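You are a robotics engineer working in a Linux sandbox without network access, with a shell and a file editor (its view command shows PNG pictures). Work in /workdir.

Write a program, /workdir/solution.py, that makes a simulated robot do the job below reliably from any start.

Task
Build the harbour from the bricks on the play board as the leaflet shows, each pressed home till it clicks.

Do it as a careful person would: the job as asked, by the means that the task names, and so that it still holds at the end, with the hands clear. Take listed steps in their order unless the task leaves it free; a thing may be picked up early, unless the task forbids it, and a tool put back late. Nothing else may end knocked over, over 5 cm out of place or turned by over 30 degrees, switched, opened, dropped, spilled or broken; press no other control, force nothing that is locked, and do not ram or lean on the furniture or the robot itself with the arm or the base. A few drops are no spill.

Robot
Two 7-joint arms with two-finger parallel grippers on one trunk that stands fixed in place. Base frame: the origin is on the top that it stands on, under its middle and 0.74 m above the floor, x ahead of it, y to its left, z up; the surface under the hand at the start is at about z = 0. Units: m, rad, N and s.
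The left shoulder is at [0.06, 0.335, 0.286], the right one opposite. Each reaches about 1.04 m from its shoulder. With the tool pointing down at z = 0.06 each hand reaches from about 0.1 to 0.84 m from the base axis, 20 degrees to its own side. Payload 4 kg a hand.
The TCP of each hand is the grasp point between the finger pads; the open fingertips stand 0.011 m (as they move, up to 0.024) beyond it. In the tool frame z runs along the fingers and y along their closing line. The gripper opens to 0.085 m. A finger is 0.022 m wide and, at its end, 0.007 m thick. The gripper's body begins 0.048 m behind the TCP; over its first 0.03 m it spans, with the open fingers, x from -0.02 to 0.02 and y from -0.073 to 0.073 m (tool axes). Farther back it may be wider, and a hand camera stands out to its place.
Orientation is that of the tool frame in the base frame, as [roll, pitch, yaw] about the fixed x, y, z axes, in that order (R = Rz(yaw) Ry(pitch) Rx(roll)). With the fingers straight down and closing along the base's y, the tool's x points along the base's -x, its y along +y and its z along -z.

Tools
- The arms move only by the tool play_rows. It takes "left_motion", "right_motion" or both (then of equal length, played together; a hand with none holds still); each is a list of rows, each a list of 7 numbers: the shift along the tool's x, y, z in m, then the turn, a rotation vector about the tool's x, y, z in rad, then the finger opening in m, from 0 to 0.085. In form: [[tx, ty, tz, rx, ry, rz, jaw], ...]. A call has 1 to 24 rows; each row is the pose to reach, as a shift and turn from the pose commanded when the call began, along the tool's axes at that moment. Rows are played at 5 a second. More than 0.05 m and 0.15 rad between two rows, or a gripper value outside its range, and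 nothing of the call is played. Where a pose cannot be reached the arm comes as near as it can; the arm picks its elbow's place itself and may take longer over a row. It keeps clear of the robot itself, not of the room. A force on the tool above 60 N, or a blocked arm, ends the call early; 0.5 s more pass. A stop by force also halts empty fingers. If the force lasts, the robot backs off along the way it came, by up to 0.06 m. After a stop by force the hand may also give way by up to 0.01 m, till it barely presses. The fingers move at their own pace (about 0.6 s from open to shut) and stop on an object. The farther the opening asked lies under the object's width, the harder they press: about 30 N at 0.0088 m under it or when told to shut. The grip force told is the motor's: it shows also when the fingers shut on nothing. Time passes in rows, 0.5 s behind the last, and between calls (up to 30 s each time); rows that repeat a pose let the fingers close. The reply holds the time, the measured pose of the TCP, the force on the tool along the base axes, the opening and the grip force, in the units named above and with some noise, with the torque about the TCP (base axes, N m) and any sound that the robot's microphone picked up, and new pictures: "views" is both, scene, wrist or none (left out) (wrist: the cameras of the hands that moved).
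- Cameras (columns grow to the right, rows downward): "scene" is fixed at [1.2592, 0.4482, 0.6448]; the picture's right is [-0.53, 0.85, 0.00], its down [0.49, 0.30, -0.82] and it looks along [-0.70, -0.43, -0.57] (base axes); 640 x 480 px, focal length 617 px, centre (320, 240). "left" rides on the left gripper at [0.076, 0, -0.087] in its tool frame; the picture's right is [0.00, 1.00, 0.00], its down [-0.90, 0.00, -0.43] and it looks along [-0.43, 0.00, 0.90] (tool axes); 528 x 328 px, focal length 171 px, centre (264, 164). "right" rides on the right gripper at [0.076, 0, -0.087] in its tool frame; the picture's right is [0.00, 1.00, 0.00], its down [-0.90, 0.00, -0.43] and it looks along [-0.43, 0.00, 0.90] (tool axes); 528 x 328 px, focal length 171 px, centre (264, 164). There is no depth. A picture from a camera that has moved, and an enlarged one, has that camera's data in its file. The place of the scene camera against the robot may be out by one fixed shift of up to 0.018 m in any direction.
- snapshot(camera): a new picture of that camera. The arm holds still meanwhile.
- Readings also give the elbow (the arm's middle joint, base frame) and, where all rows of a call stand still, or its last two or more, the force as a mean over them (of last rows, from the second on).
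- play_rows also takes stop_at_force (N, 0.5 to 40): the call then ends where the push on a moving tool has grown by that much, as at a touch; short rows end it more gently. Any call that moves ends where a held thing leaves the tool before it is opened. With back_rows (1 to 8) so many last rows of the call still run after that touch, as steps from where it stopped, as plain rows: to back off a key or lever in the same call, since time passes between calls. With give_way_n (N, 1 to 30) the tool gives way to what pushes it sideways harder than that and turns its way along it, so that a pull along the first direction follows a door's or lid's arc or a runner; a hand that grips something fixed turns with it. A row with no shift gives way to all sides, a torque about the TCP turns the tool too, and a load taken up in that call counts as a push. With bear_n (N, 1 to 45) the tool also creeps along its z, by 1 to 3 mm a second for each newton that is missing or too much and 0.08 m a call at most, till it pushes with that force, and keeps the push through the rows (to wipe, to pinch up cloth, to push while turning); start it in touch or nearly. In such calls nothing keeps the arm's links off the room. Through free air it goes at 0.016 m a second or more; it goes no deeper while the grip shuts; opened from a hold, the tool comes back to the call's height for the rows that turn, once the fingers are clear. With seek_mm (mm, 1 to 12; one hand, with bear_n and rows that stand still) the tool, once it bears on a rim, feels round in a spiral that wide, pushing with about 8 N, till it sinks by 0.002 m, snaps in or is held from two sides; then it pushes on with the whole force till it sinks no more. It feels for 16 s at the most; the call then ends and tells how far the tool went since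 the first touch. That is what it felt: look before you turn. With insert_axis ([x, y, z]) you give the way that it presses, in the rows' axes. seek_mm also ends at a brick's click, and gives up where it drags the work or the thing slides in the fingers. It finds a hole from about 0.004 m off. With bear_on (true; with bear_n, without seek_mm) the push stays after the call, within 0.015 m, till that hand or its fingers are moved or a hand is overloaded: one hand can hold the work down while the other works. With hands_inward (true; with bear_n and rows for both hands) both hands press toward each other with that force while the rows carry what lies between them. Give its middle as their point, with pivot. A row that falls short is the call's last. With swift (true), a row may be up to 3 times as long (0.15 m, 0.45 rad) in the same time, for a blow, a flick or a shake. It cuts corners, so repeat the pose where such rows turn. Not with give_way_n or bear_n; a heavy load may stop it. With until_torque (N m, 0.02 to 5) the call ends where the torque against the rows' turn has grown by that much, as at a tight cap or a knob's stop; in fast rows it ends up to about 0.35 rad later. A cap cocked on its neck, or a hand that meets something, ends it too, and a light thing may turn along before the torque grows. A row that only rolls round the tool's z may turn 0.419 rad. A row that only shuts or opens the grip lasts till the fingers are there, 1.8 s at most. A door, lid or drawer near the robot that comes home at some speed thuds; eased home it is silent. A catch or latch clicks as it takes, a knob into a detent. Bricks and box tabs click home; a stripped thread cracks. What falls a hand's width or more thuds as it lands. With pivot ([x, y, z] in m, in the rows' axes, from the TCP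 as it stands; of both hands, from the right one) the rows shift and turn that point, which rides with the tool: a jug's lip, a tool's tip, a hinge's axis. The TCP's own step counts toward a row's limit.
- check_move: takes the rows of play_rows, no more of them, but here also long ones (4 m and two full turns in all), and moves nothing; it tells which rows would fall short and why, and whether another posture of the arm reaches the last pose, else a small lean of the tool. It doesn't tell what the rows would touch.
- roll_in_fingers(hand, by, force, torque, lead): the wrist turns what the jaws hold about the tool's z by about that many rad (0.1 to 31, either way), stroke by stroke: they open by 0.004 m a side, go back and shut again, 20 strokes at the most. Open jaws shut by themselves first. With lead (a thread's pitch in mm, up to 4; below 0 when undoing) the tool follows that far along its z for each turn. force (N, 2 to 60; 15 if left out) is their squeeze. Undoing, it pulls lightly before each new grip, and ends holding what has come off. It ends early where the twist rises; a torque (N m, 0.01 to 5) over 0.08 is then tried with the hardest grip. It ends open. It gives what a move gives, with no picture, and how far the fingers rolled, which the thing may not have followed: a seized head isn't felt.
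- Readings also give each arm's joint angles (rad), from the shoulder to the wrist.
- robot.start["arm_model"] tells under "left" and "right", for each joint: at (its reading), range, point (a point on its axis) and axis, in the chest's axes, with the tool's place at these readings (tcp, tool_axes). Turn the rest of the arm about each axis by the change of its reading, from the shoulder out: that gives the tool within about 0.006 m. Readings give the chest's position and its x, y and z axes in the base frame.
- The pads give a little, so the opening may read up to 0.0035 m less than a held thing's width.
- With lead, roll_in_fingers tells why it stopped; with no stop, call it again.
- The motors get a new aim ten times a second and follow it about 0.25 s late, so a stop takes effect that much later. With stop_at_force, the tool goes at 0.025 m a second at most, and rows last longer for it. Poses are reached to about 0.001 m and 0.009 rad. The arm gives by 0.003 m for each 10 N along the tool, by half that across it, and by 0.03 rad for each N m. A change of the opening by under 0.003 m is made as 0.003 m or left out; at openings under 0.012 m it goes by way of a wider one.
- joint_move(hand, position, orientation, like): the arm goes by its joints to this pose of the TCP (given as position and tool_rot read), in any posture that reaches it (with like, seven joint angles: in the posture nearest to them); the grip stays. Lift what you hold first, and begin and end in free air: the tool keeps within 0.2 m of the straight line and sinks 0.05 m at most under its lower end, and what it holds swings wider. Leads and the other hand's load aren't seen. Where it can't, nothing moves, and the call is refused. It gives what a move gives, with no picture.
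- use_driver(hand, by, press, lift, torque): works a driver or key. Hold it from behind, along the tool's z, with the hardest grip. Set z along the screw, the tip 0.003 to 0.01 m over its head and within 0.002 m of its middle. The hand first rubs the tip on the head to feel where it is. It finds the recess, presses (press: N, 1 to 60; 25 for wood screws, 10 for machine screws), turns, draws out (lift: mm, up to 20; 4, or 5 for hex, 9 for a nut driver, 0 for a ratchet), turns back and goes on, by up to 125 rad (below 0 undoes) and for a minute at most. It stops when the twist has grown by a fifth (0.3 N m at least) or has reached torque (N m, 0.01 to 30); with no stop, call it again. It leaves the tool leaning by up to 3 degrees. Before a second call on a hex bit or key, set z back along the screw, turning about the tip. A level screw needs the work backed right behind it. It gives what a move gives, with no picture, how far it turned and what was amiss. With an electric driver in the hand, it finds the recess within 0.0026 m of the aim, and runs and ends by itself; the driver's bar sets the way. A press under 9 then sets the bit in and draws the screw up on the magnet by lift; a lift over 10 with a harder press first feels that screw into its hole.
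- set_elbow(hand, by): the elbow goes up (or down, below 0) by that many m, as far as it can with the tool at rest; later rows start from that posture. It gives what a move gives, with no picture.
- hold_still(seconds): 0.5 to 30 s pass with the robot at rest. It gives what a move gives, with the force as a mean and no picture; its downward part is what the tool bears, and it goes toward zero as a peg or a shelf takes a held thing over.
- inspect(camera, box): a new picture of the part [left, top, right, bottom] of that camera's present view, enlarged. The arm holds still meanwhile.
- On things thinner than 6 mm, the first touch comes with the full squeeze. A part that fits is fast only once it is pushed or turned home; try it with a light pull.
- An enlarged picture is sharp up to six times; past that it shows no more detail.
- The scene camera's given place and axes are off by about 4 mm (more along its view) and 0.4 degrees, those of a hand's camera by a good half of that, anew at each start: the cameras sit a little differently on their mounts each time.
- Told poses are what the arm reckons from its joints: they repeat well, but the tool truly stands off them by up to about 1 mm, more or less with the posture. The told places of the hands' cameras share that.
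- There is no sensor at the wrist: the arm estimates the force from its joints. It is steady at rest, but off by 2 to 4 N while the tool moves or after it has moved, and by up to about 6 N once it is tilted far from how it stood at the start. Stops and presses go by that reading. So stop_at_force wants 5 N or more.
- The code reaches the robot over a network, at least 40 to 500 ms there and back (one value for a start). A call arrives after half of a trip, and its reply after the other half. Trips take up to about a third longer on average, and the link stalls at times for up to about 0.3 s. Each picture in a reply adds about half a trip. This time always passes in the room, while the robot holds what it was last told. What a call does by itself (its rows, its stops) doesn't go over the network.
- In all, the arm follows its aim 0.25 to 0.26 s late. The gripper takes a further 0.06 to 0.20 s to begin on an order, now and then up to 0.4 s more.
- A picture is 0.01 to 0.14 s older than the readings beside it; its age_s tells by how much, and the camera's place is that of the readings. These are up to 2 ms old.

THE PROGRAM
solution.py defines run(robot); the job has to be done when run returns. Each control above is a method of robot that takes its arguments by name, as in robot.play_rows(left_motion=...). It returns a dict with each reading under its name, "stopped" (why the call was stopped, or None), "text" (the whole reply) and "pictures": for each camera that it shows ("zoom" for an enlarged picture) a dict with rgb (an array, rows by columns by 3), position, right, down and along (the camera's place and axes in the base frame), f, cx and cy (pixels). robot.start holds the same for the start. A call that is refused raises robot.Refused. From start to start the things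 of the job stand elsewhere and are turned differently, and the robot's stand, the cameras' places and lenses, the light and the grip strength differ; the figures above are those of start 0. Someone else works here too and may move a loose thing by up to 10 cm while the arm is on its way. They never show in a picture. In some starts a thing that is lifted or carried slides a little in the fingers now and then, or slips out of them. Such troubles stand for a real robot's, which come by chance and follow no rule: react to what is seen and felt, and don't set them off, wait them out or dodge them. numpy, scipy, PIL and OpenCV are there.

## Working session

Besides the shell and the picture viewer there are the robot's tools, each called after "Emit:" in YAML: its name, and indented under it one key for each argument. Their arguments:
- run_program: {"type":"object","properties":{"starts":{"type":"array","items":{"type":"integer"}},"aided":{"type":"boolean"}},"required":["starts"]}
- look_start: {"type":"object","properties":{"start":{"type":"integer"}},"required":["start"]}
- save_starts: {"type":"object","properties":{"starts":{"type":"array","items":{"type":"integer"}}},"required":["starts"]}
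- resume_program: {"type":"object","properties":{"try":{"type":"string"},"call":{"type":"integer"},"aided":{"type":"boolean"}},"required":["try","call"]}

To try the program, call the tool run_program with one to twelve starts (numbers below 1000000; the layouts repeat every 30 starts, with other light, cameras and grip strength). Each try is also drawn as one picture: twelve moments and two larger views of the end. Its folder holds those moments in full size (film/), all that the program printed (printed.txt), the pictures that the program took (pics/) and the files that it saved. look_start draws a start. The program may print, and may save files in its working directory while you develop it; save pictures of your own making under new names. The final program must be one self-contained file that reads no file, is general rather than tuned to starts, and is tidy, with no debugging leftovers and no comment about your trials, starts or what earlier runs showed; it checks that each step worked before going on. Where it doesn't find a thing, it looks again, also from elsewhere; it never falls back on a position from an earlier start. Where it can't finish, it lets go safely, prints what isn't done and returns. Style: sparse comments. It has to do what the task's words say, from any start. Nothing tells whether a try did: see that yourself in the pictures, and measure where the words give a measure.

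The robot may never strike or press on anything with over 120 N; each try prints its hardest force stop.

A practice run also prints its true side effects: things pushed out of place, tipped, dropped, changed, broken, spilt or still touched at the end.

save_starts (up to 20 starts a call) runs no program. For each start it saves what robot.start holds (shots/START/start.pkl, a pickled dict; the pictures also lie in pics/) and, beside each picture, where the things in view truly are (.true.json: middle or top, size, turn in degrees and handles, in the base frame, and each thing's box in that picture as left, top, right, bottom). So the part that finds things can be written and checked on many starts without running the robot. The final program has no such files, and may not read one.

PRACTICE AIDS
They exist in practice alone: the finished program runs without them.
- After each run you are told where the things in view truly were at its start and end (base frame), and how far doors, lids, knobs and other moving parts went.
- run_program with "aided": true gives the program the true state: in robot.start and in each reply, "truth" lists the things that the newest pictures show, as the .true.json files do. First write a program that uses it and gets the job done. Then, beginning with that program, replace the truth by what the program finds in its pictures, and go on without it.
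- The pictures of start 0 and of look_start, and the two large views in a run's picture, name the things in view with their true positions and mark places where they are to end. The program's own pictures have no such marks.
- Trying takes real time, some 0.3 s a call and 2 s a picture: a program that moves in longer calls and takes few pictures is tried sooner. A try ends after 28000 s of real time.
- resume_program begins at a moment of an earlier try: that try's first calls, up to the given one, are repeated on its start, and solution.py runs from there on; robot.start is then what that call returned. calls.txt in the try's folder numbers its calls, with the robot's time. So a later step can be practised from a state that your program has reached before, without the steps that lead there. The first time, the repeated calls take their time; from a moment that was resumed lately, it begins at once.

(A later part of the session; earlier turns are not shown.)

```bash
cd /workdir && sed -n 1080,1640p solution.py
```

```text
def apart(A, B):
    """How far two poses differ, with a degree counted as a millimetre."""
    error = inverse(A) @ B
    return max(np.linalg.norm(error[:3, 3]), np.linalg.norm(rotvec(error)) / DEG * MM)


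def backed(T, by):
    return shifted(T, -by * T[:3, 2])


def line(start, goal, step):
    """Poses from start to goal, no farther apart than a row may be."""
    way, spin = goal[:3, 3] - start[:3, 3], rotvec(inverse(start) @ goal)
    count = max(1, int(np.ceil(max(np.linalg.norm(way) / step, np.linalg.norm(spin) / ROW_TURN))))
    return [frame(start[:3, :3] @ turn(t * spin), start[:3, 3] + t * way) for t in np.arange(1, count + 1) / count]


class Mishap(Exception):
    """A step did not work out."""


class Link:
    """The robot's controls; counts the bricks that were heard to click home, less those that popped off again."""

    def __init__(self, robot):
        self.robot, self.start, self.snapped = robot, robot.start, 0

    def call(self, control, **arguments):
        try:
            reply = getattr(self.robot, control)(**arguments)
        except self.robot.Refused as refusal:
            raise Mishap(f'{control} was refused ({refusal})') from refusal
        heard = str(reply.get('heard'))
        self.snapped += heard.count('click') - heard.count('pop')
        return reply


class Hand:
    """One arm with its gripper and its camera."""

    def __init__(self, link, name):
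        self.link, self.name = link, name
        self.read(link.start)
        arm = link.start['arm_model'][name]
        self.shoulder = np.array([*arm['point'][0][:2], arm['point'][1][2]]) + link.start['chest position']
        self.sense = -np.sign(np.dot(arm['axis'][6], self.pose[:3, 2]))
        self.rest, self.shunned = self.drawn_in(0), []
        self.lens = View.of(link.start['pictures'][name])
        self.mount = inverse(self.pose) @ self.lens.pose
        self.correction, self.gain = np.eye(4), np.ones(3)
        self.jaw = WIDE_OPEN

    def read(self, reply):
        def reading(key):
            return np.array(reply[f'{self.name}_{key}'], float)

        self.pose = frame(Rotation.from_euler('xyz', reading('tool_rot')).as_matrix(), reading('position'))
        self.force, self.opening = reading('contact_force'), float(reading('opening'))
        self.joints = reading('joint angles')

    def drawn_in(self, outward):
        """The tool's pose close to the shoulder, with the arm swung out to its own side by this angle."""
        R = pointing_down(outward * np.sign(self.shoulder[1]))
        return frame(R, self.shoulder * (1, 1, 0) + R @ (0.23, 0, -0.36))

    def wrist(self, T):
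        return T[:3, 3] - WRIST * T[:3, 2] - self.shoulder

    def posture(self, T):
        """The wrist's distance from the shoulder, its bend and its twist, with the elbow up."""
        wrist = self.wrist(T)
        along, reach = unit(wrist), np.linalg.norm(wrist)
        span = np.clip(reach, 0.12, 0.734)
        foot = (UPPER_ARM ** 2 - FOREARM ** 2 + span ** 2) / (2 * span)
        rise = np.sqrt(UPPER_ARM ** 2 - foot ** 2) * unit(Z - along[2] * along)
        forearm = unit((span - foot) * along - rise) @ T[:3, :3]
        return reach, np.arccos(forearm[2]), np.arctan2(forearm[1], forearm[0])

    def strain(self, T):
        """Near zero for an easy pose, more for one like those that have failed, infinite for one out of reach."""
        reach, bend, twist = self.posture(T)
        if not (NEAREST < reach < FARTHEST and 0.25 + 0.3 * lean(T) < bend < 1.95 and abs(twist) < 2.5):
            return np.inf
        failures = sum(np.linalg.norm((T - P)[:3, 3]) < 0.1 and np.linalg.norm((T - P)[:3, :3]) < 0.85
                       for P in self.shunned)
        stretch = max(0, reach - 0.68, 0.32 - reach) / 0.035
        return (twist / 2.5) ** 4 + stretch ** 2 + 6 * max(0, 0.5 - bend) + 7 * failures

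    def within_reach(self, T, farthest=FARTHEST + 0.006):
        wrist = self.wrist(T)
        out = np.linalg.norm(wrist[:2])
        low, high = np.sqrt(np.maximum(np.array([NEAREST, farthest]) ** 2 - wrist[2] ** 2, 0.2 ** 2))
        return shifted(T, (np.clip(out, low, high) - out) * unit(wrist * (1, 1, 0)))

    def spin_to(self, goal):
        """The turn about the vertical that leads to the goal without passing the wrist's stop."""
        here, there = (np.arctan2(*self.wrist(T)[1::-1]) for T in (self.pose, goal))
        about = self.posture(goal)[2] - self.sense * self.joints[6] + wrap(there - here)
        return about + wrap(tool_yaw(goal) - tool_yaw(self.pose) - about)

    def play(self, poses, **options):
        """Follows the poses; False if the motion was stopped."""
        base = self.pose
        for part in np.array_split(np.array(poses), -(-len(poses) // 21)):
            rows = [[*map(float, T[:3, 3]), *map(float, rotvec(T)), float(self.jaw)] for T in inverse(base) @ part]
            reply = self.link.call('play_rows', **{f'{self.name}_motion': rows}, **options)
            self.read(reply)
            if reply['stopped']:
                return False
            base = part[-1]
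        return True

    def follow(self, poses):
        """Follows a route; where the tool leans, by short parts between which the elbow is kept up."""
        if max(map(lean, poses)) < 25 * DEG:
            return self.play(poses)
        for start in range(0, len(poses), 6):
            if not self.play(line(self.pose, poses[start], 0.045) + poses[start + 1:start + 6]):
                return False
            if self.wound_up:
                self.raise_elbow()
        return True

    def glide(self, goal, step=0.02, **options):
        return self.play(line(self.pose, goal, step), **options)

    def set_jaw(self, opening):
        self.jaw = opening
        self.play([self.pose])

    @property
    def wound_up(self):
        return abs(self.joints[2]) > 0.6

    def raise_elbow(self):
        self.read(self.link.call('set_elbow', hand=self.name, by=0.3))

    def swing(self, T, like):
        angles = Rotation.from_matrix(T[:3, :3]).as_euler('xyz')
        self.read(self.link.call('joint_move', hand=self.name, position=T[:3, 3].tolist(), orientation=angles.tolist(),
                                 like=list(map(float, like))))

    def unwind(self):
        """Goes to the rest pose by the joints, with the elbow upright again."""
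        if self.pose[2, 3] < 0.3:
            self.glide(self.within_reach(shifted(self.pose, (0.34 - self.pose[2, 3]) * Z)))
        with suppress(Mishap):
            return self.swing(self.rest, UPRIGHT)
        self.raise_elbow()
        if self.joints[5] < 0:
            # A wrist that is bent the wrong way has to pass through its straight position.
            ahead = self.drawn_in(0)
            straight = ahead @ frame(None, -WRIST * Z) @ frame(turn(1.4 * Y)) @ frame(None, WRIST * Z)
            self.swing(straight, UPRIGHT[:5] + [0, 0])
            self.swing(ahead, UPRIGHT)

    def press(self, home, most, insist):
        """Bears down towards a pose by steps, until a click or this force.

        After a click a light push stays on, so that the opening fingers do not prise the brick off.
        """
        idle, snapped = self.force, self.link.snapped
        out = unit(self.wrist(home) * (1, 1, 0))

        def sunk(T, by):
            # Under a push from below the arm yields outwards and pitches, which is made up for.
            return frame(turn(1.6 * by * np.cross(Z, out)) @ T[:3, :3], T[:3, 3] - by * (Z + 0.2 * out))

        poised, touch = shifted(home, 6.5 * MM * Z), shifted(home, 3 * MM * Z)
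        aim = sunk(touch, 7 * MM)
        # One call for the whole way: the readings are too coarse to correct by.
        self.play(line(self.pose, poised, 3 * MM) + [poised] * 2
                  + line(poised, touch, 2 * MM) + line(touch, aim, 2 * MM))
        depth = aim[2, 3]
        for _ in range(7):
            force, off = self.force - idle, (self.pose - home)[:3, 3]
            perched = off[2] > 4.3 * MM and not insist
            if self.link.snapped > snapped or force[2] > most - 2 or off[2] < -3 * MM or perched:
                break
            give = np.clip((self.pose[2, 3] - depth) / max(force[2], 5), 0.3 * MM, 0.7 * MM)
            by, side = give * min(8, most - force[2]), force * (1, 1, 0)
            ease = 0.15 * MM * max(0, np.linalg.norm(side) - 2.5) * unit(side) - 0.4 * off * (1, 1, 0)
            depth -= by
            self.glide(shifted(sunk(self.pose, by), ease), 3 * MM)
        clicked = self.link.snapped > snapped
        self.glide(sunk(self.pose, min(0, depth - self.pose[2, 3] + 4 * MM * clicked)), 6 * MM)
        return clicked

    def fingers(self):
        return [solid.moved(self.pose) for solid in fingers(round(self.opening / MM)) + [PALM]]

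    def picture(self, point=None, radius=None):
        """The camera's whole view, or an enlarged one that shows a ball round the point."""
        size = self.lens.size
        if point is None:
            left, top, zoom = 0, 0, 1
        else:
            camera = View(self.lens.rgb, self.pose @ self.mount, self.lens.f, self.lens.centre)
            pixels = camera.project(point + radius * circle(8))
            low, high = pixels.min(0), pixels.max(0)
            zoom = np.clip((size / (high - low)).min(), 1, 6)
            left, top = np.clip((low + high - size / zoom) / 2, 0, size - size / zoom).astype(int)
        if zoom < 1.15:
            picture = self.link.call('snapshot', camera=self.name)['pictures'][self.name]
        else:
            width, height = (size / zoom).astype(int)
            corners = [int(v) for v in (left, top, left + width, top + height)]
            picture = self.link.call('inspect', camera=self.name, box=corners)['pictures']['zoom']
        view = View.of(picture)
        return View(view.rgb, self.pose @ self.correction @ self.mount, view.f, view.centre)

    def calibrate(self):
        """Finds how the camera truly sits from where it sees the open pads; False if they are not seen clearly."""
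        view, marks = self.picture(apply(self.pose, (11 * MM, 0, -8 * MM)), 50 * MM), pad_marks()
        matcher = Matcher(view, np.zeros_like(view.usable), 28)
        tries = [matcher.best(marks, shifted(self.pose, depth * view.pose[:3, 2]))[1]
                 for depth in np.arange(-12, 12.1, 0.8) * MM]
        fit = max((refine([view], marks, T, spread(0.01, 0.003), (3, 2, 2, 1.5, 1.5, 1.5), anchor=self.pose)
                   for T in tries), key=lambda f: f.evidence)
        if fit.support > 0.6:
            self.correction = inverse(fit.pose) @ self.pose @ self.correction
        return fit.support > 0.75

    def trim(self, too_high):
        """Corrects the camera's place along its view, where it shows a known height wrongly."""
        excess = too_high - np.clip(too_high, -MM, MM)
        self.correction = shifted(self.correction, 0.4 * excess * self.mount[:3, 2])


# ---------------------------------------------------------------- planning

HOVER = 36 * MM
STAGING = 10


class Bundle:
    """Solids stacked for quick tests."""

    def __init__(self, solids):
        self.corners, self.planes = (np.stack([np.resize(a, (max(map(len, arrays)), a.shape[1])) for a in arrays])
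                                     for arrays in ([s.corners for s in solids], [s.planes for s in solids]))


@lru_cache(None)
def empty_hand(millimetres):
    return Bundle(fingers(millimetres) + [PALM] + HOUSING)


def hand_body(opening, load=None):
    if load is None:
        return empty_hand(round(opening / MM))
    return Bundle(fingers(round(opening / MM)) + [PALM] + HOUSING + [load])


def surroundings(board):
    """Room to keep free beside the board: the counter with what stands on it, and the leaflet."""
    x, y = board.half
    return [Solid(apply(board.pose, corners)) for corners in (
        box((-x - 0.5, 0.058), (y + 0.058, y + 0.4), (-0.1, 0.183)),
        box((-x - 0.5, 0.03), (y + 0.135, y + 0.4), (0, 0.45)),
        np.vstack([box((-x - 0.3, -x - 0.02), (-0.29, 0.29), [0]), box((-x - 0.3, -x - 0.13), (-0.29, 0.29), [0.31])]))]


def column(place, radius, low, high):
    return Solid(np.vstack([radius * circle(8) + (*place[:2], z) for z in (low, high)]))


class Space:
    """What a hand has to keep clear of: small things, fixtures and the ground."""

    def __init__(self, board, things, fixtures):
        self.board, self.count = board, len(things)
        self.solids = Bundle(things + fixtures)
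        self.middles = self.solids.corners.mean(1)[:, :2]

    def gaps(self, body, T, lifts=np.zeros(1)):
        """Least distances to the three, for each of the lifts."""
        near = np.linalg.norm(self.middles - T[:2, 3], axis=1) < 0.24
        near[self.count:] = True
        corners, planes = self.solids.corners[near], self.solids.planes[near]
        own_corners, own_planes = apply(T, body.corners), body.planes @ inverse(T)

        def beyond(planes, corners, sign):
            distance = corners.transpose(1, 0, 2) @ planes[..., :3].reshape(-1, 3).T
            distance = distance.min(0).reshape(len(corners), *planes.shape[:2]) + planes[..., 3]
            return (distance + sign * lifts[:, None, None, None] * planes[..., 2]).max(-1)

        gap = np.maximum(beyond(planes, own_corners, 1).swapaxes(1, 2), beyond(own_planes, corners, -1)).min(-1)
        points = np.vstack([*own_corners, *(own_corners[:2] + np.roll(own_corners[:2], 4, axis=1)) / 2])
        split = near[:self.count].sum()
        return (gap[:, :split].min(1, initial=1), gap[:, split:].min(1),
                (points[:, 2] - self.board.ground(points)).min() + lifts)

    def crowding(self, body, T):
        """Zero with room to spare, infinite if the body would touch something."""
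        things, fixtures, ground = np.ravel(self.gaps(body, T)) / MM
        if things < 1.5 or fixtures < 0 or ground < 0.8:
            return np.inf
        return 0.4 * max(0, 6 - things) + 0.1 * max(0, 15 - fixtures) + 0.5 * max(0, 3 - ground)


def route(hand, goal, space, body, low):
    """Poses that lead the hand to the goal, clear of everything; with low, no higher than that needs."""
    start, spin = hand.pose, hand.spin_to(goal)
    way = goal[:3, 3] - start[:3, 3]
    rest = rotvec(start[:3, :3].T @ turn(-spin * Z) @ goal[:3, :3])
    length, turning = np.linalg.norm(way[:2]), abs(spin) + np.linalg.norm(rest)
    lifts = np.arange(0, 0.36, 0.008)
    best = None
    for begin, end in ((0, 1), (0.5, 1), (0, 0.5)):
        shares = np.linspace(0, 1, 2 + int(max(length / 0.025, turning / (end - begin) / 0.26)))
        floor = np.full_like(shares, min(start[2, 3], goal[2, 3])) if low else start[2, 3] + shares * way[2]
        poses, heights = [], []
        for share, z in zip(shares, floor):
            t = np.clip((share - begin) / (end - begin), 0, 1)
            T = frame(turn(t * spin * Z) @ start[:3, :3] @ turn(t * rest), (*(start[:2, 3] + share * way[:2]), z))
            things, fixtures, ground = space.gaps(body, hand.within_reach(T), lifts)
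            free = (things > 10 * MM) & (fixtures > -2 * MM) & (ground > 10 * MM)
            poses.append(T)
            heights.append(z + lifts[free.argmax() if free.any() else np.argmax(np.minimum(things, fixtures))])
        heights[0], heights[-1] = max(heights[0], start[2, 3]), max(heights[-1], goal[2, 3])
        raised = np.mean(heights - floor)
        if best is None or raised < best[0] - 0.015:
            best = raised, poses, np.array(heights), shares * length, floor
        if best[0] < 0.015:
            break
    _, poses, heights, along, floor = best
    ramps = heights[:, None] - 1.2 * np.maximum(np.abs(along[:, None] - along) - 0.03, 0)
    heights = np.vstack([ramps[heights > floor], floor]).max(0)
    corners = [hand.within_reach(shifted(T, (z - T[2, 3]) * Z)) for T, z in zip(poses, heights)]
    return even_rows([start, *corners, goal], 0.03 if low else 0.042)


def even_rows(corners, step):
    """Rows along a chain of poses, as long as the limits allow, with a row at each sharp corner."""
    fine = [T for a, b in zip(corners, corners[1:]) for T in line(a, b, step / 4)]
    rows, last = [], corners[0]
    for T, after in zip(fine, fine[1:] + fine[-1:]):
        ahead = inverse(last) @ after
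        before, beyond = T[:3, 3] - last[:3, 3], after[:3, 3] - T[:3, 3]
        sharp = min(np.linalg.norm(before), np.linalg.norm(beyond)) > MM and unit(before) @ unit(beyond) < 0.6
        if sharp or T is after or np.linalg.norm(ahead[:3, 3]) > step or np.linalg.norm(rotvec(ahead)) > ROW_TURN:
            rows.append(T)
            last = T
    return rows


@dataclass
class Grasp:
    """The hold is the tool's pose in the brick's frame."""
    cost: float
    hand: Hand
    brick: Brick
    hold: np.ndarray
    width: float
    opening: float

    @property
    def tool(self):
        return self.brick.pose @ self.hold

    @property
    def secure(self):
        return -6 * MM < self.hand.opening - self.width < 4 * MM

    @property
    def load(self):
        return hull_of(self.brick.shape).moved(inverse(self.hold))


def approaches(brick):
    """Turns of the tool in a brick's frame that set the pads on it, each with a cost."""
    down, upright = -brick.pose[2, :3], tilt(brick.pose) < 45 * DEG
    if brick.shape != 'round':
        axes = [X, Y, Z]
    else:
        axes = list(circle(24)[:12]) if upright else [Z, unit(np.cross(Z, down + 1e-3 * X))]
        axes += [X, Y] * int(tilt(brick.pose) > 135 * DEG)
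    for closing in axes + [-axis for axis in axes]:
        if abs(closing @ down) > 0.68 or upright and abs(closing[2]) > 0.5:
            continue
        straight = -Z if upright else unit(down - closing * (closing @ down))
        awkward = 25 * (brick.shape == 'slope' and abs(closing[1]) < 0.5)
        if awkward and abs(closing @ down) > 0.4:
            continue
        rolls = (0,) if awkward else (0, 12, -12, 24, -24)
        for pitch, roll in product((0, 8, -8, 16, -16, 26, -26, 36, -36, 46, -46, 56, -56), rolls):
            z = turn(pitch * DEG * closing) @ straight
            R = np.c_[np.cross(closing, z), closing, z] @ turn(roll * DEG * X)
            yield awkward + abs(roll) * 0.6 + abs(pitch) * 0.06 * upright, R, roll == 0


def turns_to_right(shape, down):
    """How many times a brick that lies with this way down has to be turned over."""
    if down[2] < -0.7:
        return 0
    return 2 if down[2] > 0.5 or shape == '2x6' and abs(down[1]) > 0.7 else 1


def landings(shape, hold):
    """Ways to set a held brick down: turns still to do after it, the face it lies on, its turn as it is let go."""
    model = model_of(shape)
    solid, towards = model.solids[0], hold[:3, 2]
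    if shape == 'round':
        faces = [-Z, Z, unit(towards * (1, 1, 0) + 1e-3 * X)]
    else:
        faces = [-Z] + [sign * face for face, sign in product(lying_faces(shape), (1, -1))
                        if (solid.planes[:, :3] @ face * sign).max() > 0.99]
    for face in (face for face in faces if abs(face @ hold[:3, 1]) < 0.45):
        angle = np.arccos(np.clip(face @ towards, -1, 1))
        limit = (27 if face @ hold[:3, 0] > 0 else 57) * DEG
        axis = unit(np.cross(face, towards))
        short = max(0, angle - limit)
        falls = turn((short + 10 * DEG * (short > 0)) * axis) @ face
        weight = solid.corners.mean(0)
        exits = -(solid.planes @ (*weight, 1)) / np.maximum(solid.planes[:, :3] @ falls, 1e-9)
        if short < 45 * DEG and solid.planes[exits.argmin(), :3] @ face > 0.9:
            yield turns_to_right(shape, face), face, facing_down(turn(short * axis) @ face), short


def seating(hand, seat, hold, width, space):
    """The cost and the tool's pose for pressing a brick in this hold onto its seat."""
    best = np.inf, None
    nx = SHAPES[seat.shape][0]
    grip = apply(hold, (0, 0, fingertip(width) - 6 * MM))
    if lean(hold) > 13 * DEG or np.linalg.norm(grip[:2]) > (7 if nx == 2 else 14) * MM:
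        return best
    for quarters in range(0, 4, SHAPES[seat.shape][3]):
        T = seat.pose @ frame(turn(quarters * np.pi / 2 * Z)) @ hold
        cost = max(hand.strain(T), hand.strain(shifted(T, HOVER * Z)))
        if cost < best[0]:
            cost += space.crowding(hand_body(width + 7 * MM), T)
            if cost < best[0]:
                best = cost, T
    return best


def plan_grasp(brick, seat, spaces, limit=np.inf):
    """The best way to take a brick on its way to the seat (or, with no seat, just to move it), or None."""
    model, ways = brick.model, []
    turns = turns_to_right(brick.shape, -brick.pose[2, :3])
    for cost, R, square in approaches(brick):
        width = np.ptp(model.outline @ R[:, 1])
        centre = model.centre + R[:, 1] * (np.ptp(model.outline @ R[:, 1]) / 2 + (model.outline @ R[:, 1]).min()
                                           - model.centre @ R[:, 1])
        T = brick.pose @ frame(R, centre - fingertip(min(width, WIDE_OPEN)) * R[:, 2])
        if width > 76 * MM or lean(T) > 60 * DEG:
            continue
        cost += 2 * lean(T) ** 2 + 2 * (width > 50 * MM)
        strains = [(hand, hand.strain(T)) for hand in spaces]
        direct = square and seat is not None and lean(R) < 10 * DEG
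        for hand, strain in strains:
            if strain < np.inf:
                ways.append((cost + strain + STAGING * (not direct), direct, hand, R, centre, width))
    depths = ((4.6, 0), (2.4, 0.3), (0, 1.5), (-2.5, 4))
    if brick.shape == 'plate':
        depths = ((2.1, 0), (4.6, 1), (1.2, 1.5), (0.2, 4), (-1.2, 12))
    best = None
    for base, direct, hand, R, centre, width in sorted(ways, key=lambda way: way[0]):
        if base >= limit:
            break
        left = min((landing[0] + landing[3] / 3 for landing in landings(brick.shape, frame(R))), default=np.inf)
        base += STAGING * left * (1.5 if left >= turns > 0 else 1)
        long = np.ptp(model.corners @ R[:, 0]) > 55 * MM and abs(R[2, 0]) < 0.75
        slides = ((0, 0), (4.5, 0.9)) + (((12, 2.4), (22, 4.4)) if long else ((9, 5),) * (brick.shape != 'round'))
        choices = product(depths, slides, (1, -1), ((14, 0), (8, 1.5)))
        options = sorted({(shallow + off + tight, depth, side * slide, gap)
                          for (depth, shallow), (slide, off), side, (gap, tight) in choices})
        for extra, depth, slide, gap in options:
            cost = base + extra
            if cost >= limit:
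                break
            hold = frame(R, centre + R @ (slide * MM, 0, depth * MM - fingertip(width)))
            opening, T = min(width + gap * MM, WIDE_OPEN), brick.pose @ hold
            space = spaces[hand]
            worst = min(np.ravel(space.gaps(hand_body(opening), T))) if extra == 0 else 0
            if worst < -16 * MM - 16 * MM * long:
                break
            cost += space.crowding(hand_body(opening), T)
            if cost < limit:
                closed = space.gaps(hand_body(width), T)[2][0]
                cost += np.inf if closed < 0.5 * MM or hand.strain(T) == np.inf else 0
            if cost < limit and direct:
                cost += min(STAGING, seating(hand, seat, hold, width, space)[0])
            if cost < limit:
                best, limit = Grasp(cost, hand, brick, hold, width, opening), cost
    return best


def resting(model, R, spot):
    """The pose of a brick in this attitude with its lowest point at the spot's height."""
    return frame(R, spot - ((model.outline - model.centre) @ R[2]).min() * Z - R @ model.centre)


def square_holds(shape):
    """The plain holds from straight above."""
    place = model_of(shape).centre + (fingertip(2 * PITCH) - (1.2 if shape == 'plate' else 2.4) * MM) * Z
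    return [frame(pointing_down(k * np.pi / 2), place) for k in range(0, 4, min(2, SHAPES[shape][3]))]


def plan_rest(grasp, seat, spaces, board, keep_off):
    """Where to set a held brick down so that it is easy to take again: the tool's pose and the brick's, or None."""
    hand, shape, space = grasp.hand, grasp.brick.shape, spaces[grasp.hand]
    model = model_of(shape)
    spots = apply(board.pose, plane_grid(*(np.arange(-h, h, 0.02) for h in board.half), BOARD_TOP).reshape(-1, 3))
    spots = spots[board.inset(spots) > model.radius + 0.015]
    things = [Solid(None, planes) for planes in space.solids.planes[:space.count]]
    room = np.min([solid.distance(spots + 4 * MM * Z) for solid in things]
                  + [solid.distance(spots + 4 * MM * Z) - 0.025 for solid in keep_off], 0) - model.radius
    aim = hand.pose[:3, 3] if seat is None else (hand.pose[:3, 3] + seat.centre) / 2
    costs = 6 * np.linalg.norm((spots - aim)[:, :2], axis=1) + 150 * np.maximum(0.03 - room, 0)
    costs += 30 * np.maximum(model.radius + 0.07 - board.inset(spots), 0)
    onward = [] if seat is None else [(taker, hold, seating(taker, seat, hold, 2 * PITCH, spaces[taker])[0])
                                      for taker in spaces for hold in square_holds(shape)]
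    onward = [way for way in onward if way[2] < np.inf]
    body, ways = hand_body(min(grasp.width + 10 * MM, WIDE_OPEN)), []
    for turns, face, R, short in landings(shape, grasp.hold):
        for spot, cost in zip(spots[room > 5 * MM], costs[room > 5 * MM]):
            ways += [(cost + STAGING * (turns + short / 3), turns, spot, yaw, R, face) for yaw in range(0, 360, 30)]
    best, limit, later = None, np.inf, {}
    for cost, turns, spot, yaw, R, face in sorted(ways, key=lambda way: way[0]):
        if cost >= limit:
            break
        T = resting(model, turn(yaw * DEG * Z) @ R, spot) @ grasp.hold
        pose = resting(model, turn(yaw * DEG * Z) @ facing_down(face), spot)
        cost += max(hand.strain(T), hand.strain(shifted(T, 0.04 * Z)))
        if cost < limit and onward and turns == 0:
            after, taker, hold = min(((taker.strain(pose @ hold) + toll, taker, hold) for taker, hold, toll in onward),
                                     key=lambda way: way[0])
            if cost + after < limit:
                after += spaces[taker].crowding(hand_body(46 * MM), pose @ hold)
            cost += min(after, STAGING) - min(way[2] for way in onward)
        if cost < limit:
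            T = shifted(T, max(0, 1.5 * MM - space.gaps(body, T)[2][0]) * Z)
            cost += space.crowding(body, T)
        if cost < limit and onward and turns:
            if (yaw, *face) not in later:
                again = plan_grasp(Brick(grasp.brick.colour, shape, pose), seat, spaces, STAGING * (turns + 1.5))
                later[(yaw, *face)] = max(0, again.cost - STAGING * (turns + 0.5)) if again else STAGING
            cost += later[(yaw, *face)]
        if cost < limit:
            best, limit = (T, pose), cost
    return best


# ---------------------------------------------------------------- keeping track of the workplace

class Impasse(Exception):
    """The job cannot be finished."""


@lru_cache(None)
def harbour(built):
    """The plate with these bricks on it."""
    return assembly([('base', np.eye(4))] + [(seat.shape, seat.pose) for seat in built])


class Workplace:
    """What is known of the board, the plate and the bricks, and how the hands get about among them."""

    def __init__(self, robot):
```

```bash
cd /workdir && sed -n 1640,2000p solution.py
```

```text
    def __init__(self, robot):
        self.link = Link(robot)
        self.hands = [Hand(self.link, name) for name in ('left', 'right')]
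        self.board = self.plate = self.held = self.last_seen = None
        self.seats, self.built, self.loose, self.letdowns = seats(), [], [], []
        self.surveyed = self.plate_known = self.lost = False
        self.afield = 0.0

    def to_do(self):
        return [seat for seat in self.seats if seat not in self.built]

    def standing(self):
        return [seat.moved(self.plate) for seat in self.built]

    def base(self):
        return [] if self.plate is None else [hull_of('base').moved(self.plate)]

    def fixtures(self, hand):
        """The surroundings, both shoulders, and the parked hand with all that lies behind it."""
        parked = next(h for h in self.hands if h is not hand).rest[:3, 3]
        away = frame(turn(np.arctan2(*(parked - self.board.point(0, 0))[1::-1]) * Z), parked)
        return surroundings(self.board) + [column(h.shoulder, 0.06, 0, 0.34) for h in self.hands] + [
            Solid(apply(away, box((-0.1, 1), (-1, 1), (-0.15, 1))))]

    def spaces(self, without=()):
        things = self.base() + [brick.hull for brick in self.standing() + self.loose if brick not in without]
        return {hand: Space(self.board, things, self.fixtures(hand)) for hand in self.hands}

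    def park(self, hand):
        if apart(hand.pose, hand.rest) > 0.02:
            self.travel(hand, hand.rest)
        if hand.wound_up:
            hand.unwind()

    def bring(self, hand, goal, opening=None):
        """Takes a hand to a pose in free air, after parking the other."""
        for other in self.hands:
            if other is not hand or hand.wound_up and not self.held:
                self.park(other)
        self.travel(hand, goal, opening)

    def travel(self, hand, goal, opening=None):
        load = self.held.load if self.held and self.held.hand is hand else None
        hand.jaw = hand.jaw if opening is None else opening
        body, idle = hand_body(max(hand.opening, hand.jaw), load), hand.force
        for _ in range(2):
            arrived = hand.follow(route(hand, goal, self.spaces()[hand], body, load is not None))
            if not arrived or np.linalg.norm(hand.force) > max(14, np.linalg.norm(idle)):
                self.plate_known = False
                if lean(goal) > 25 * DEG:
                    hand.shunned.append(goal)
                raise Mishap(f'the {hand.name} hand was stopped on its way')
            if apart(hand.pose, goal) < 4 * MM:
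                return
        if apart(hand.pose, goal) > 12 * MM:
            hand.shunned.append(goal)
            hand.unwind()
            raise Mishap(f'the {hand.name} hand fell short')

    def look(self, hand, point=None, radius=None):
        view = hand.picture(point, radius)
        view.hide(hand.fingers())
        if self.held and self.held.hand is hand:
            view.hide([self.held.load.moved(hand.pose)], 2 * MM / view.pixel_size(hand.pose[:3, 3]))
        bare = self.board.mask(view)
        for solid in self.base() + [brick.hull for brick in self.standing() + self.loose]:
            if view.pixel_size(solid.corners).min() > 0:
                bare &= 1 - view.mask_of(solid.corners, 2)
        hand.gain = view.balance(bare, hand.gain)
        return view

    def blockers(self, brick):
        return [b.body for b in self.standing() + self.loose if 5 * MM < np.linalg.norm(b.centre - brick.centre) < 0.12]

    def study(self, view, covered=()):
        """Confirms or forgets the loose bricks that a sharp picture shows whole, and adds new ones."""
        doubtful = []
        for brick in list(self.loose):
            if view.pixel_size(brick.centre) > 0.8 * MM or not view.shows(brick.hull.corners).all():
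                continue
            blockers = self.blockers(brick)
            fit = settle(view, brick.shape, brick.pose, self.board, blockers)
            if fit.share < 0.6:
                continue
            colour, filled = colour_of(view, brick.shape, fit.pose, blockers)
            brick.pose, brick.support = fit.pose, fit.support * (colour == brick.colour and fills(fit, filled))
            if brick.support < 0.66:
                self.loose.remove(brick)
                doubtful += [brick] if brick.support > 0.45 else []
        supports = self.base() + [brick.hull for brick in self.standing()]
        found = new_bricks(view, self.board, self.standing() + self.loose, supports, self.afield, covered)
        # The leaflet's pictures look like bricks.
        found = [b for b in found if all(solid.distance(b.centre) > 0 for solid in surroundings(self.board))]
        for brick in doubtful:
            rivals = [b for b in found if b.hull.distance(brick.centre) < 0 or brick.hull.distance(b.centre) < 0]
            if all(b.support < brick.support + (0.03 if b.kind == brick.kind else -0.02) for b in rivals):
                found = [b for b in found if b not in rivals] + [brick]
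        self.loose += found

    def scan(self, hand, point, radius, covered=()):
        """Takes an overview and enlarges every spot in it that is not accounted for."""
        overview, seen = self.look(hand, point, radius), []
        surplus = Counter(brick.kind for brick in self.built + self.loose) - KINDS
        for brick in list(self.loose):
            if overview.shows(brick.hull.corners).all():
                colour, filled = colour_of(overview, brick.shape, brick.pose, self.blockers(brick))
                misread = brick.kind in surplus and np.linalg.norm(brick.centre - point) < radius
                if misread or colour and filled < 0.25:
                    self.loose.remove(brick)
        while len(seen) < 16:
            strays = blobs(overview, self.board, self.standing() + self.loose, self.afield, covered)
            spots = [p for p in (overview.at_height(middle(blob), 20 * MM) for _, blob in strays)
                     if np.linalg.norm(p - point) < 1.6 * radius and all(np.linalg.norm(p - q) > 0.025 for q in seen)]
            if not spots:
                break
            seen.append(min(spots, key=lambda p: np.linalg.norm(p - point)))
            self.study(self.look(hand, seen[-1], 0.07), covered)

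    def overlook(self, point, height, turned=0.0):
        """Brings the nearer hand above a point, or the one that holds a brick."""
        hand = self.held.hand if self.held else min(self.hands, key=lambda h: np.linalg.norm(h.shoulder - point))
        yaw = np.arctan2(*(point - hand.shoulder)[1::-1]) + turned
        goal = frame(pointing_down(yaw), (*point[:2], height))
        if self.held:
            goal = shifted(goal, -0.05 * goal[:3, 0])
        self.bring(hand, hand.within_reach(goal, 0.695), None if self.held else WIDE_OPEN)
        return hand

    def track_plate(self, hand, view, point):
        """Corrects the plate's pose from a close picture; False if the picture does not bear it out."""
        blockers = [brick.body for brick in self.loose if np.linalg.norm(brick.centre - point) < 0.15]
        point = np.array([*point[:2], BOARD_TOP + THIN])
        fit = fit_plate(view, harbour(tuple(self.built)), self.plate, point, blockers)
        self.plate_known = fit.support > 0.48
        if self.plate_known:
            self.plate = fit.pose
        if fit.support > 0.75:
            hand.trim(fit.pose[2, 3] - BOARD_TOP)
        return self.plate_known

    def plate_in_place(self, hand):
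        """Whether the hand's wide view shows the plate's edges where they were; its studs alone look alike."""
        wide = self.look(hand)
        wide.hide([brick.hull for brick in self.standing() + self.loose if wide.pixel_size(brick.centre) > 0], 3)
        mismatch = plate_mismatch(wide, self.plate)
        self.plate_known = mismatch < 1.2e-4
        return self.plate_known

    def inspect_plate(self, turned):
        """Looks down at the plate for its pose and for bricks that lie on it; False if it is not clearly seen."""
        hand, model = self.overlook(self.plate[:3, 3], 0.24, turned), harbour(tuple(self.built))
        rough = plate_by_colour(self.look(hand), self.plate[:3, 3], heading(self.plate))
        if rough is None:
            return False
        view = self.look(hand, rough[:3, 3], 0.12)
        blockers = [brick.body for brick in self.loose if np.linalg.norm(brick.centre - rough[:3, 3]) < 0.17]
        fit = locate_plate(view, model, (self.plate, rough), blockers)
        if fit.support < 0.5:
            self.plate = self.plate if self.built else rough
            return False
        self.plate, self.plate_known = fit.pose, True
        self.scan(hand, self.plate[:3, 3], 0.12, covered_studs(view, model, self.plate))
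        return True

    def review_plate(self):
        if not any(map(self.inspect_plate, (0, 1.2, -1.2))):
            raise Mishap('the base plate is not clearly seen')

    def find_board(self):
        for attempt in range(3):
            for name in ('scene', 'left', 'right'):
                self.board = board_in_scene(View.of(self.link.call('snapshot', camera=name)['pictures'][name]))
                if self.board:
                    return
            for hand in self.hands:
                hand.glide(shifted(hand.rest, (0.1 * attempt, 0, 0.03)), 0.04, stop_at_force=15)
        raise Mishap('the play board is not in sight')

    def choose_rests(self):
        """Lets each hand wait as far out to its side as the board's ends allow."""
        for hand in self.hands:
            for T in map(hand.drawn_in, np.arange(0, 80, 15) * DEG):
                if abs((inverse(self.board.pose) @ T)[1, 3]) < self.board.half[1] - 0.03:
                    hand.rest = T

    def survey(self):
        """Looks over the whole board from above each half of it."""
        self.find_board()
        self.choose_rests()
        sides, centre = (0.21, -0.21), self.board.point(0, 0)
        views = [self.look(self.overlook(self.board.point(-0.01, side), 0.36)) for side in sides]
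        self.board = board_in_views(views, self.board)
        plates = [T for T in (plate_by_colour(view, centre, 0) for view in views) if T is not None]
        if not plates:
            raise Mishap('the base plate is not in sight')
        self.plate, self.last_seen = plates[-1], centre
        for side in sides[::-1]:
            self.scan(self.overlook(self.board.point(-0.01, side), 0.36), self.board.point(0, side), 0.2)
        self.surveyed = True

    def tries_at(self, brick):
        return sum(np.linalg.norm(brick.centre - spot) < 0.02 for spot in self.letdowns)

    def candidates(self, seat):
        """The loose bricks for a seat, but for those that have twice been gone for in vain."""
        return [brick for brick in self.loose if brick.kind == seat.kind and self.tries_at(brick) < 2]

    def search(self, seat):
        """Looks for a brick from one place after another; after a loss, for all of its kind."""
        wanted = sum(other.kind == seat.kind for other in self.to_do()) if self.lost else 1
        places = [self.board.point(0, y) for y in np.linspace(-0.33, 0.33, 5)]
        places.sort(key=lambda p: np.linalg.norm(p - self.last_seen))
        views = ((0.24, 0, 0), (0.2, 1.4, 0), (0.2, -1.4, 0.09), (0.36, 0, 0.2))
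        for (height, turned, afield), point in product(views, [self.last_seen] + places + [None]):
            if len(self.candidates(seat)) >= wanted:
                break
            self.afield = afield
            if point is None:
                self.inspect_plate(turned + 1.2 * (turned <= 0))
            else:
                self.scan(self.overlook(point, height, turned), point, 0.15 + afield)
        self.lost = False
        if not self.candidates(seat):
            if not self.letdowns:
                raise Impasse(f'no {seat} is in sight')
            self.letdowns = []


# ---------------------------------------------------------------- building

class Builder(Workplace):

    def __init__(self, robot):
        super().__init__(robot)
        self.site = None

    def effort(self, plate, limit=np.inf):
        """How hard the harbour is to build with the plate in this pose."""
        bricks, total = [seat.moved(plate) for seat in self.built + self.to_do()], 0
        if min(self.board.inset(brick.body.corners).min() for brick in bricks[len(self.built):]) < -4 * MM:
            return np.inf
        for k in reversed(range(len(self.built), len(bricks))):
            things, costs = [hull_of('base').moved(plate)] + [brick.hull for brick in bricks[:k]], []
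            for hand in self.hands:
                space = Space(self.board, things, self.fixtures(hand))
                costs.append(min(seating(hand, bricks[k], hold, 2 * PITCH, space)[0]
                                 for hold in square_holds(bricks[k].shape)))
            total += min(costs) + min(max(costs), 5) / 2 + (np.inf if min(costs) > 4.5 else 0)
            if total >= limit:
                return np.inf
        return total

    def lying_by(self, plate, margin):
        """The loose bricks within a margin of the plate, were it in this pose."""
        base = hull_of('base').moved(plate)
        return [b for b in self.loose if base.distance(b.body.corners * (1, 1, 0) + 12 * MM * Z).min() < margin]

    def choose_site(self):
        """Which way round to build, and the least shift of the plate that brings every seat within reach."""
        ways = [self.plate] + [self.plate @ frame(turn(np.pi * Z))] * (not self.built)
        inward = unit((self.board.point(-0.1, 0) - self.plate[:3, 3]) * (1, 1, 0))
        best, limit = None, np.inf
        for length in np.arange(0, 0.16, 0.015):
            for angle in (0, 0.4, -0.4, 0.8, -0.8) if length else (0,):
                shift = length * turn(angle * Z) @ inward
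                for way in ways:
                    toll = 300 * length + 8 * (length > 0) + 4 * len(self.lying_by(shifted(way, shift), 5 * MM))
                    cost = toll + self.effort(shifted(way, shift), limit - toll) if toll < limit else np.inf
                    if cost < limit:
                        best, limit = (way, shift), cost
        if best is None:
            raise Mishap('there is no place for the plate within reach')
        return best

    def prepare_plate(self):
        self.plate, shift = self.choose_site()
        if shift.any():
            self.drag_plate(shift + 6 * MM * unit(shift))
        else:
            self.site = self.plate

    def drag_plate(self, shift):
        """Slides the plate over the board with the open fingertips on its studs."""
        goal = shifted(self.plate, shift)
        for brick in self.lying_by(goal, 3 * MM):
            self.clear_away(brick, [hull_of('base').moved(goal)])
        ways = []
        for (hand, space), ahead, yaw in product(self.spaces().items(), (0.015, 0.035), np.arange(12) * 30 * DEG):
            T = frame(pointing_down(yaw), self.plate[:3, 3] + ahead * unit(shift))
            T = shifted(T, (THIN + STUD_HEIGHT + fingertip(WIDE_OPEN) + 6 * MM) * Z)
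            cost = sum(hand.strain(P) + space.crowding(hand_body(WIDE_OPEN), P) for P in (T, shifted(T, shift)))
            ways.append((cost + abs(T[:3, 1] @ unit(shift)) + 20 * ahead, hand, T))
        cost, hand, T = min(ways, key=lambda way: way[0])
        if cost == np.inf:
            raise Mishap('the base plate is out of reach')
        self.bring(hand, hand.within_reach(shifted(T, 0.06 * Z)), WIDE_OPEN)
        if not self.plate_in_place(hand):
            return
        self.plate_known = False
        hand.glide(T)
        hand.glide(shifted(T, -9.5 * MM * Z), 1.5 * MM, stop_at_force=8)
        hand.glide(shifted(hand.pose, shift), 8 * MM)
        hand.glide(shifted(hand.pose, 0.03 * Z))
        self.plate = goal

    def standoff(self, hand, T, by, body):
        """A pose some way back from T, along the tool if there is room for that."""
        space = self.spaces()[hand]
        ways = [hand.within_reach(P) for way in (by, 0.04) for P in (backed(T, way), shifted(T, way * Z))]
        return max(ways, key=lambda P: min(space.gaps(body, P)[1][0], 5 * MM) - 4 * MM * (hand.strain(P) == np.inf))

    def take(self, grasp):
        """Picks a brick up; False if things are not as they were, so that it has to be planned for anew."""
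        hand, brick, body = grasp.hand, grasp.brick, hand_body(grasp.opening)
        planned, others, self.last_seen = brick.pose, set(self.loose), brick.centre
        self.bring(hand, self.standoff(hand, grasp.tool, 0.085, body), grasp.opening)
        self.study(self.look(hand, brick.centre, 0.07))
        if brick not in self.loose:
            self.letdowns.append(brick.centre)
            hand.shunned.append(grasp.tool)
            self.scan(hand, brick.centre, 0.14)
            return False
        room = self.spaces([brick])[hand].crowding(body, grasp.tool)
        if apart(brick.pose, planned) > 8 * MM or room == np.inf or grasp.cost > 5 and others - set(self.loose):
            return False
        self.travel(hand, self.standoff(hand, grasp.tool, 0.04, body))
        view, blockers = self.look(hand, brick.centre, brick.model.radius + 0.015), self.blockers(brick)
        fit = settle(view, brick.shape, brick.pose, self.board, blockers)
        self.letdowns.append(brick.centre)
        hand.shunned.append(grasp.tool)
        if fit.support < 0.45 or colour_of(view, brick.shape, fit.pose, blockers)[0] != brick.colour:
            self.loose.remove(brick)
            return False
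        brick.pose = fit.pose
        if brick.shape == 'plate':
            # The pads ride up over so thin a brick unless they reach right down beside it.
            grasp.hold = backed(grasp.hold, -1.5 * MM)
        above = backed(grasp.tool, 0.028)
        arrived = hand.play(line(hand.pose, above, 0.005) + line(above, grasp.tool, 0.005), stop_at_force=9)
        if not arrived and apart(hand.pose, grasp.tool) > 3 * MM:
            hand.glide(above)
            raise Mishap(f'a finger met something beside the {brick}')
        hand.set_jaw(0.0)
        self.loose.remove(brick)
        self.held = grasp
        if not grasp.secure:
            raise Mishap(f'the fingers did not close on the {brick}')
        if not hand.glide(hand.within_reach(shifted(backed(hand.pose, 0.015), 0.02 * Z)), 0.012):
            raise Mishap(f'the {brick} was not lifted')
        self.check_hold(self.look(hand, apply(hand.pose @ inverse(grasp.hold), brick.model.centre), 0.045))
        self.letdowns.pop()
        hand.shunned.pop()
        return True

    def check_hold(self, view):
        grasp = self.held
        hand = grasp.hand
        if not grasp.secure:
            raise Mishap(f'the {grasp.brick} has slipped out')
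        near = [brick.body for brick in self.standing() if np.linalg.norm(brick.centre - hand.pose[:3, 3]) < 0.1]
        fit = fit_held(view, grasp.brick.shape, hand.pose, grasp.hold, hand.fingers(), near)
```

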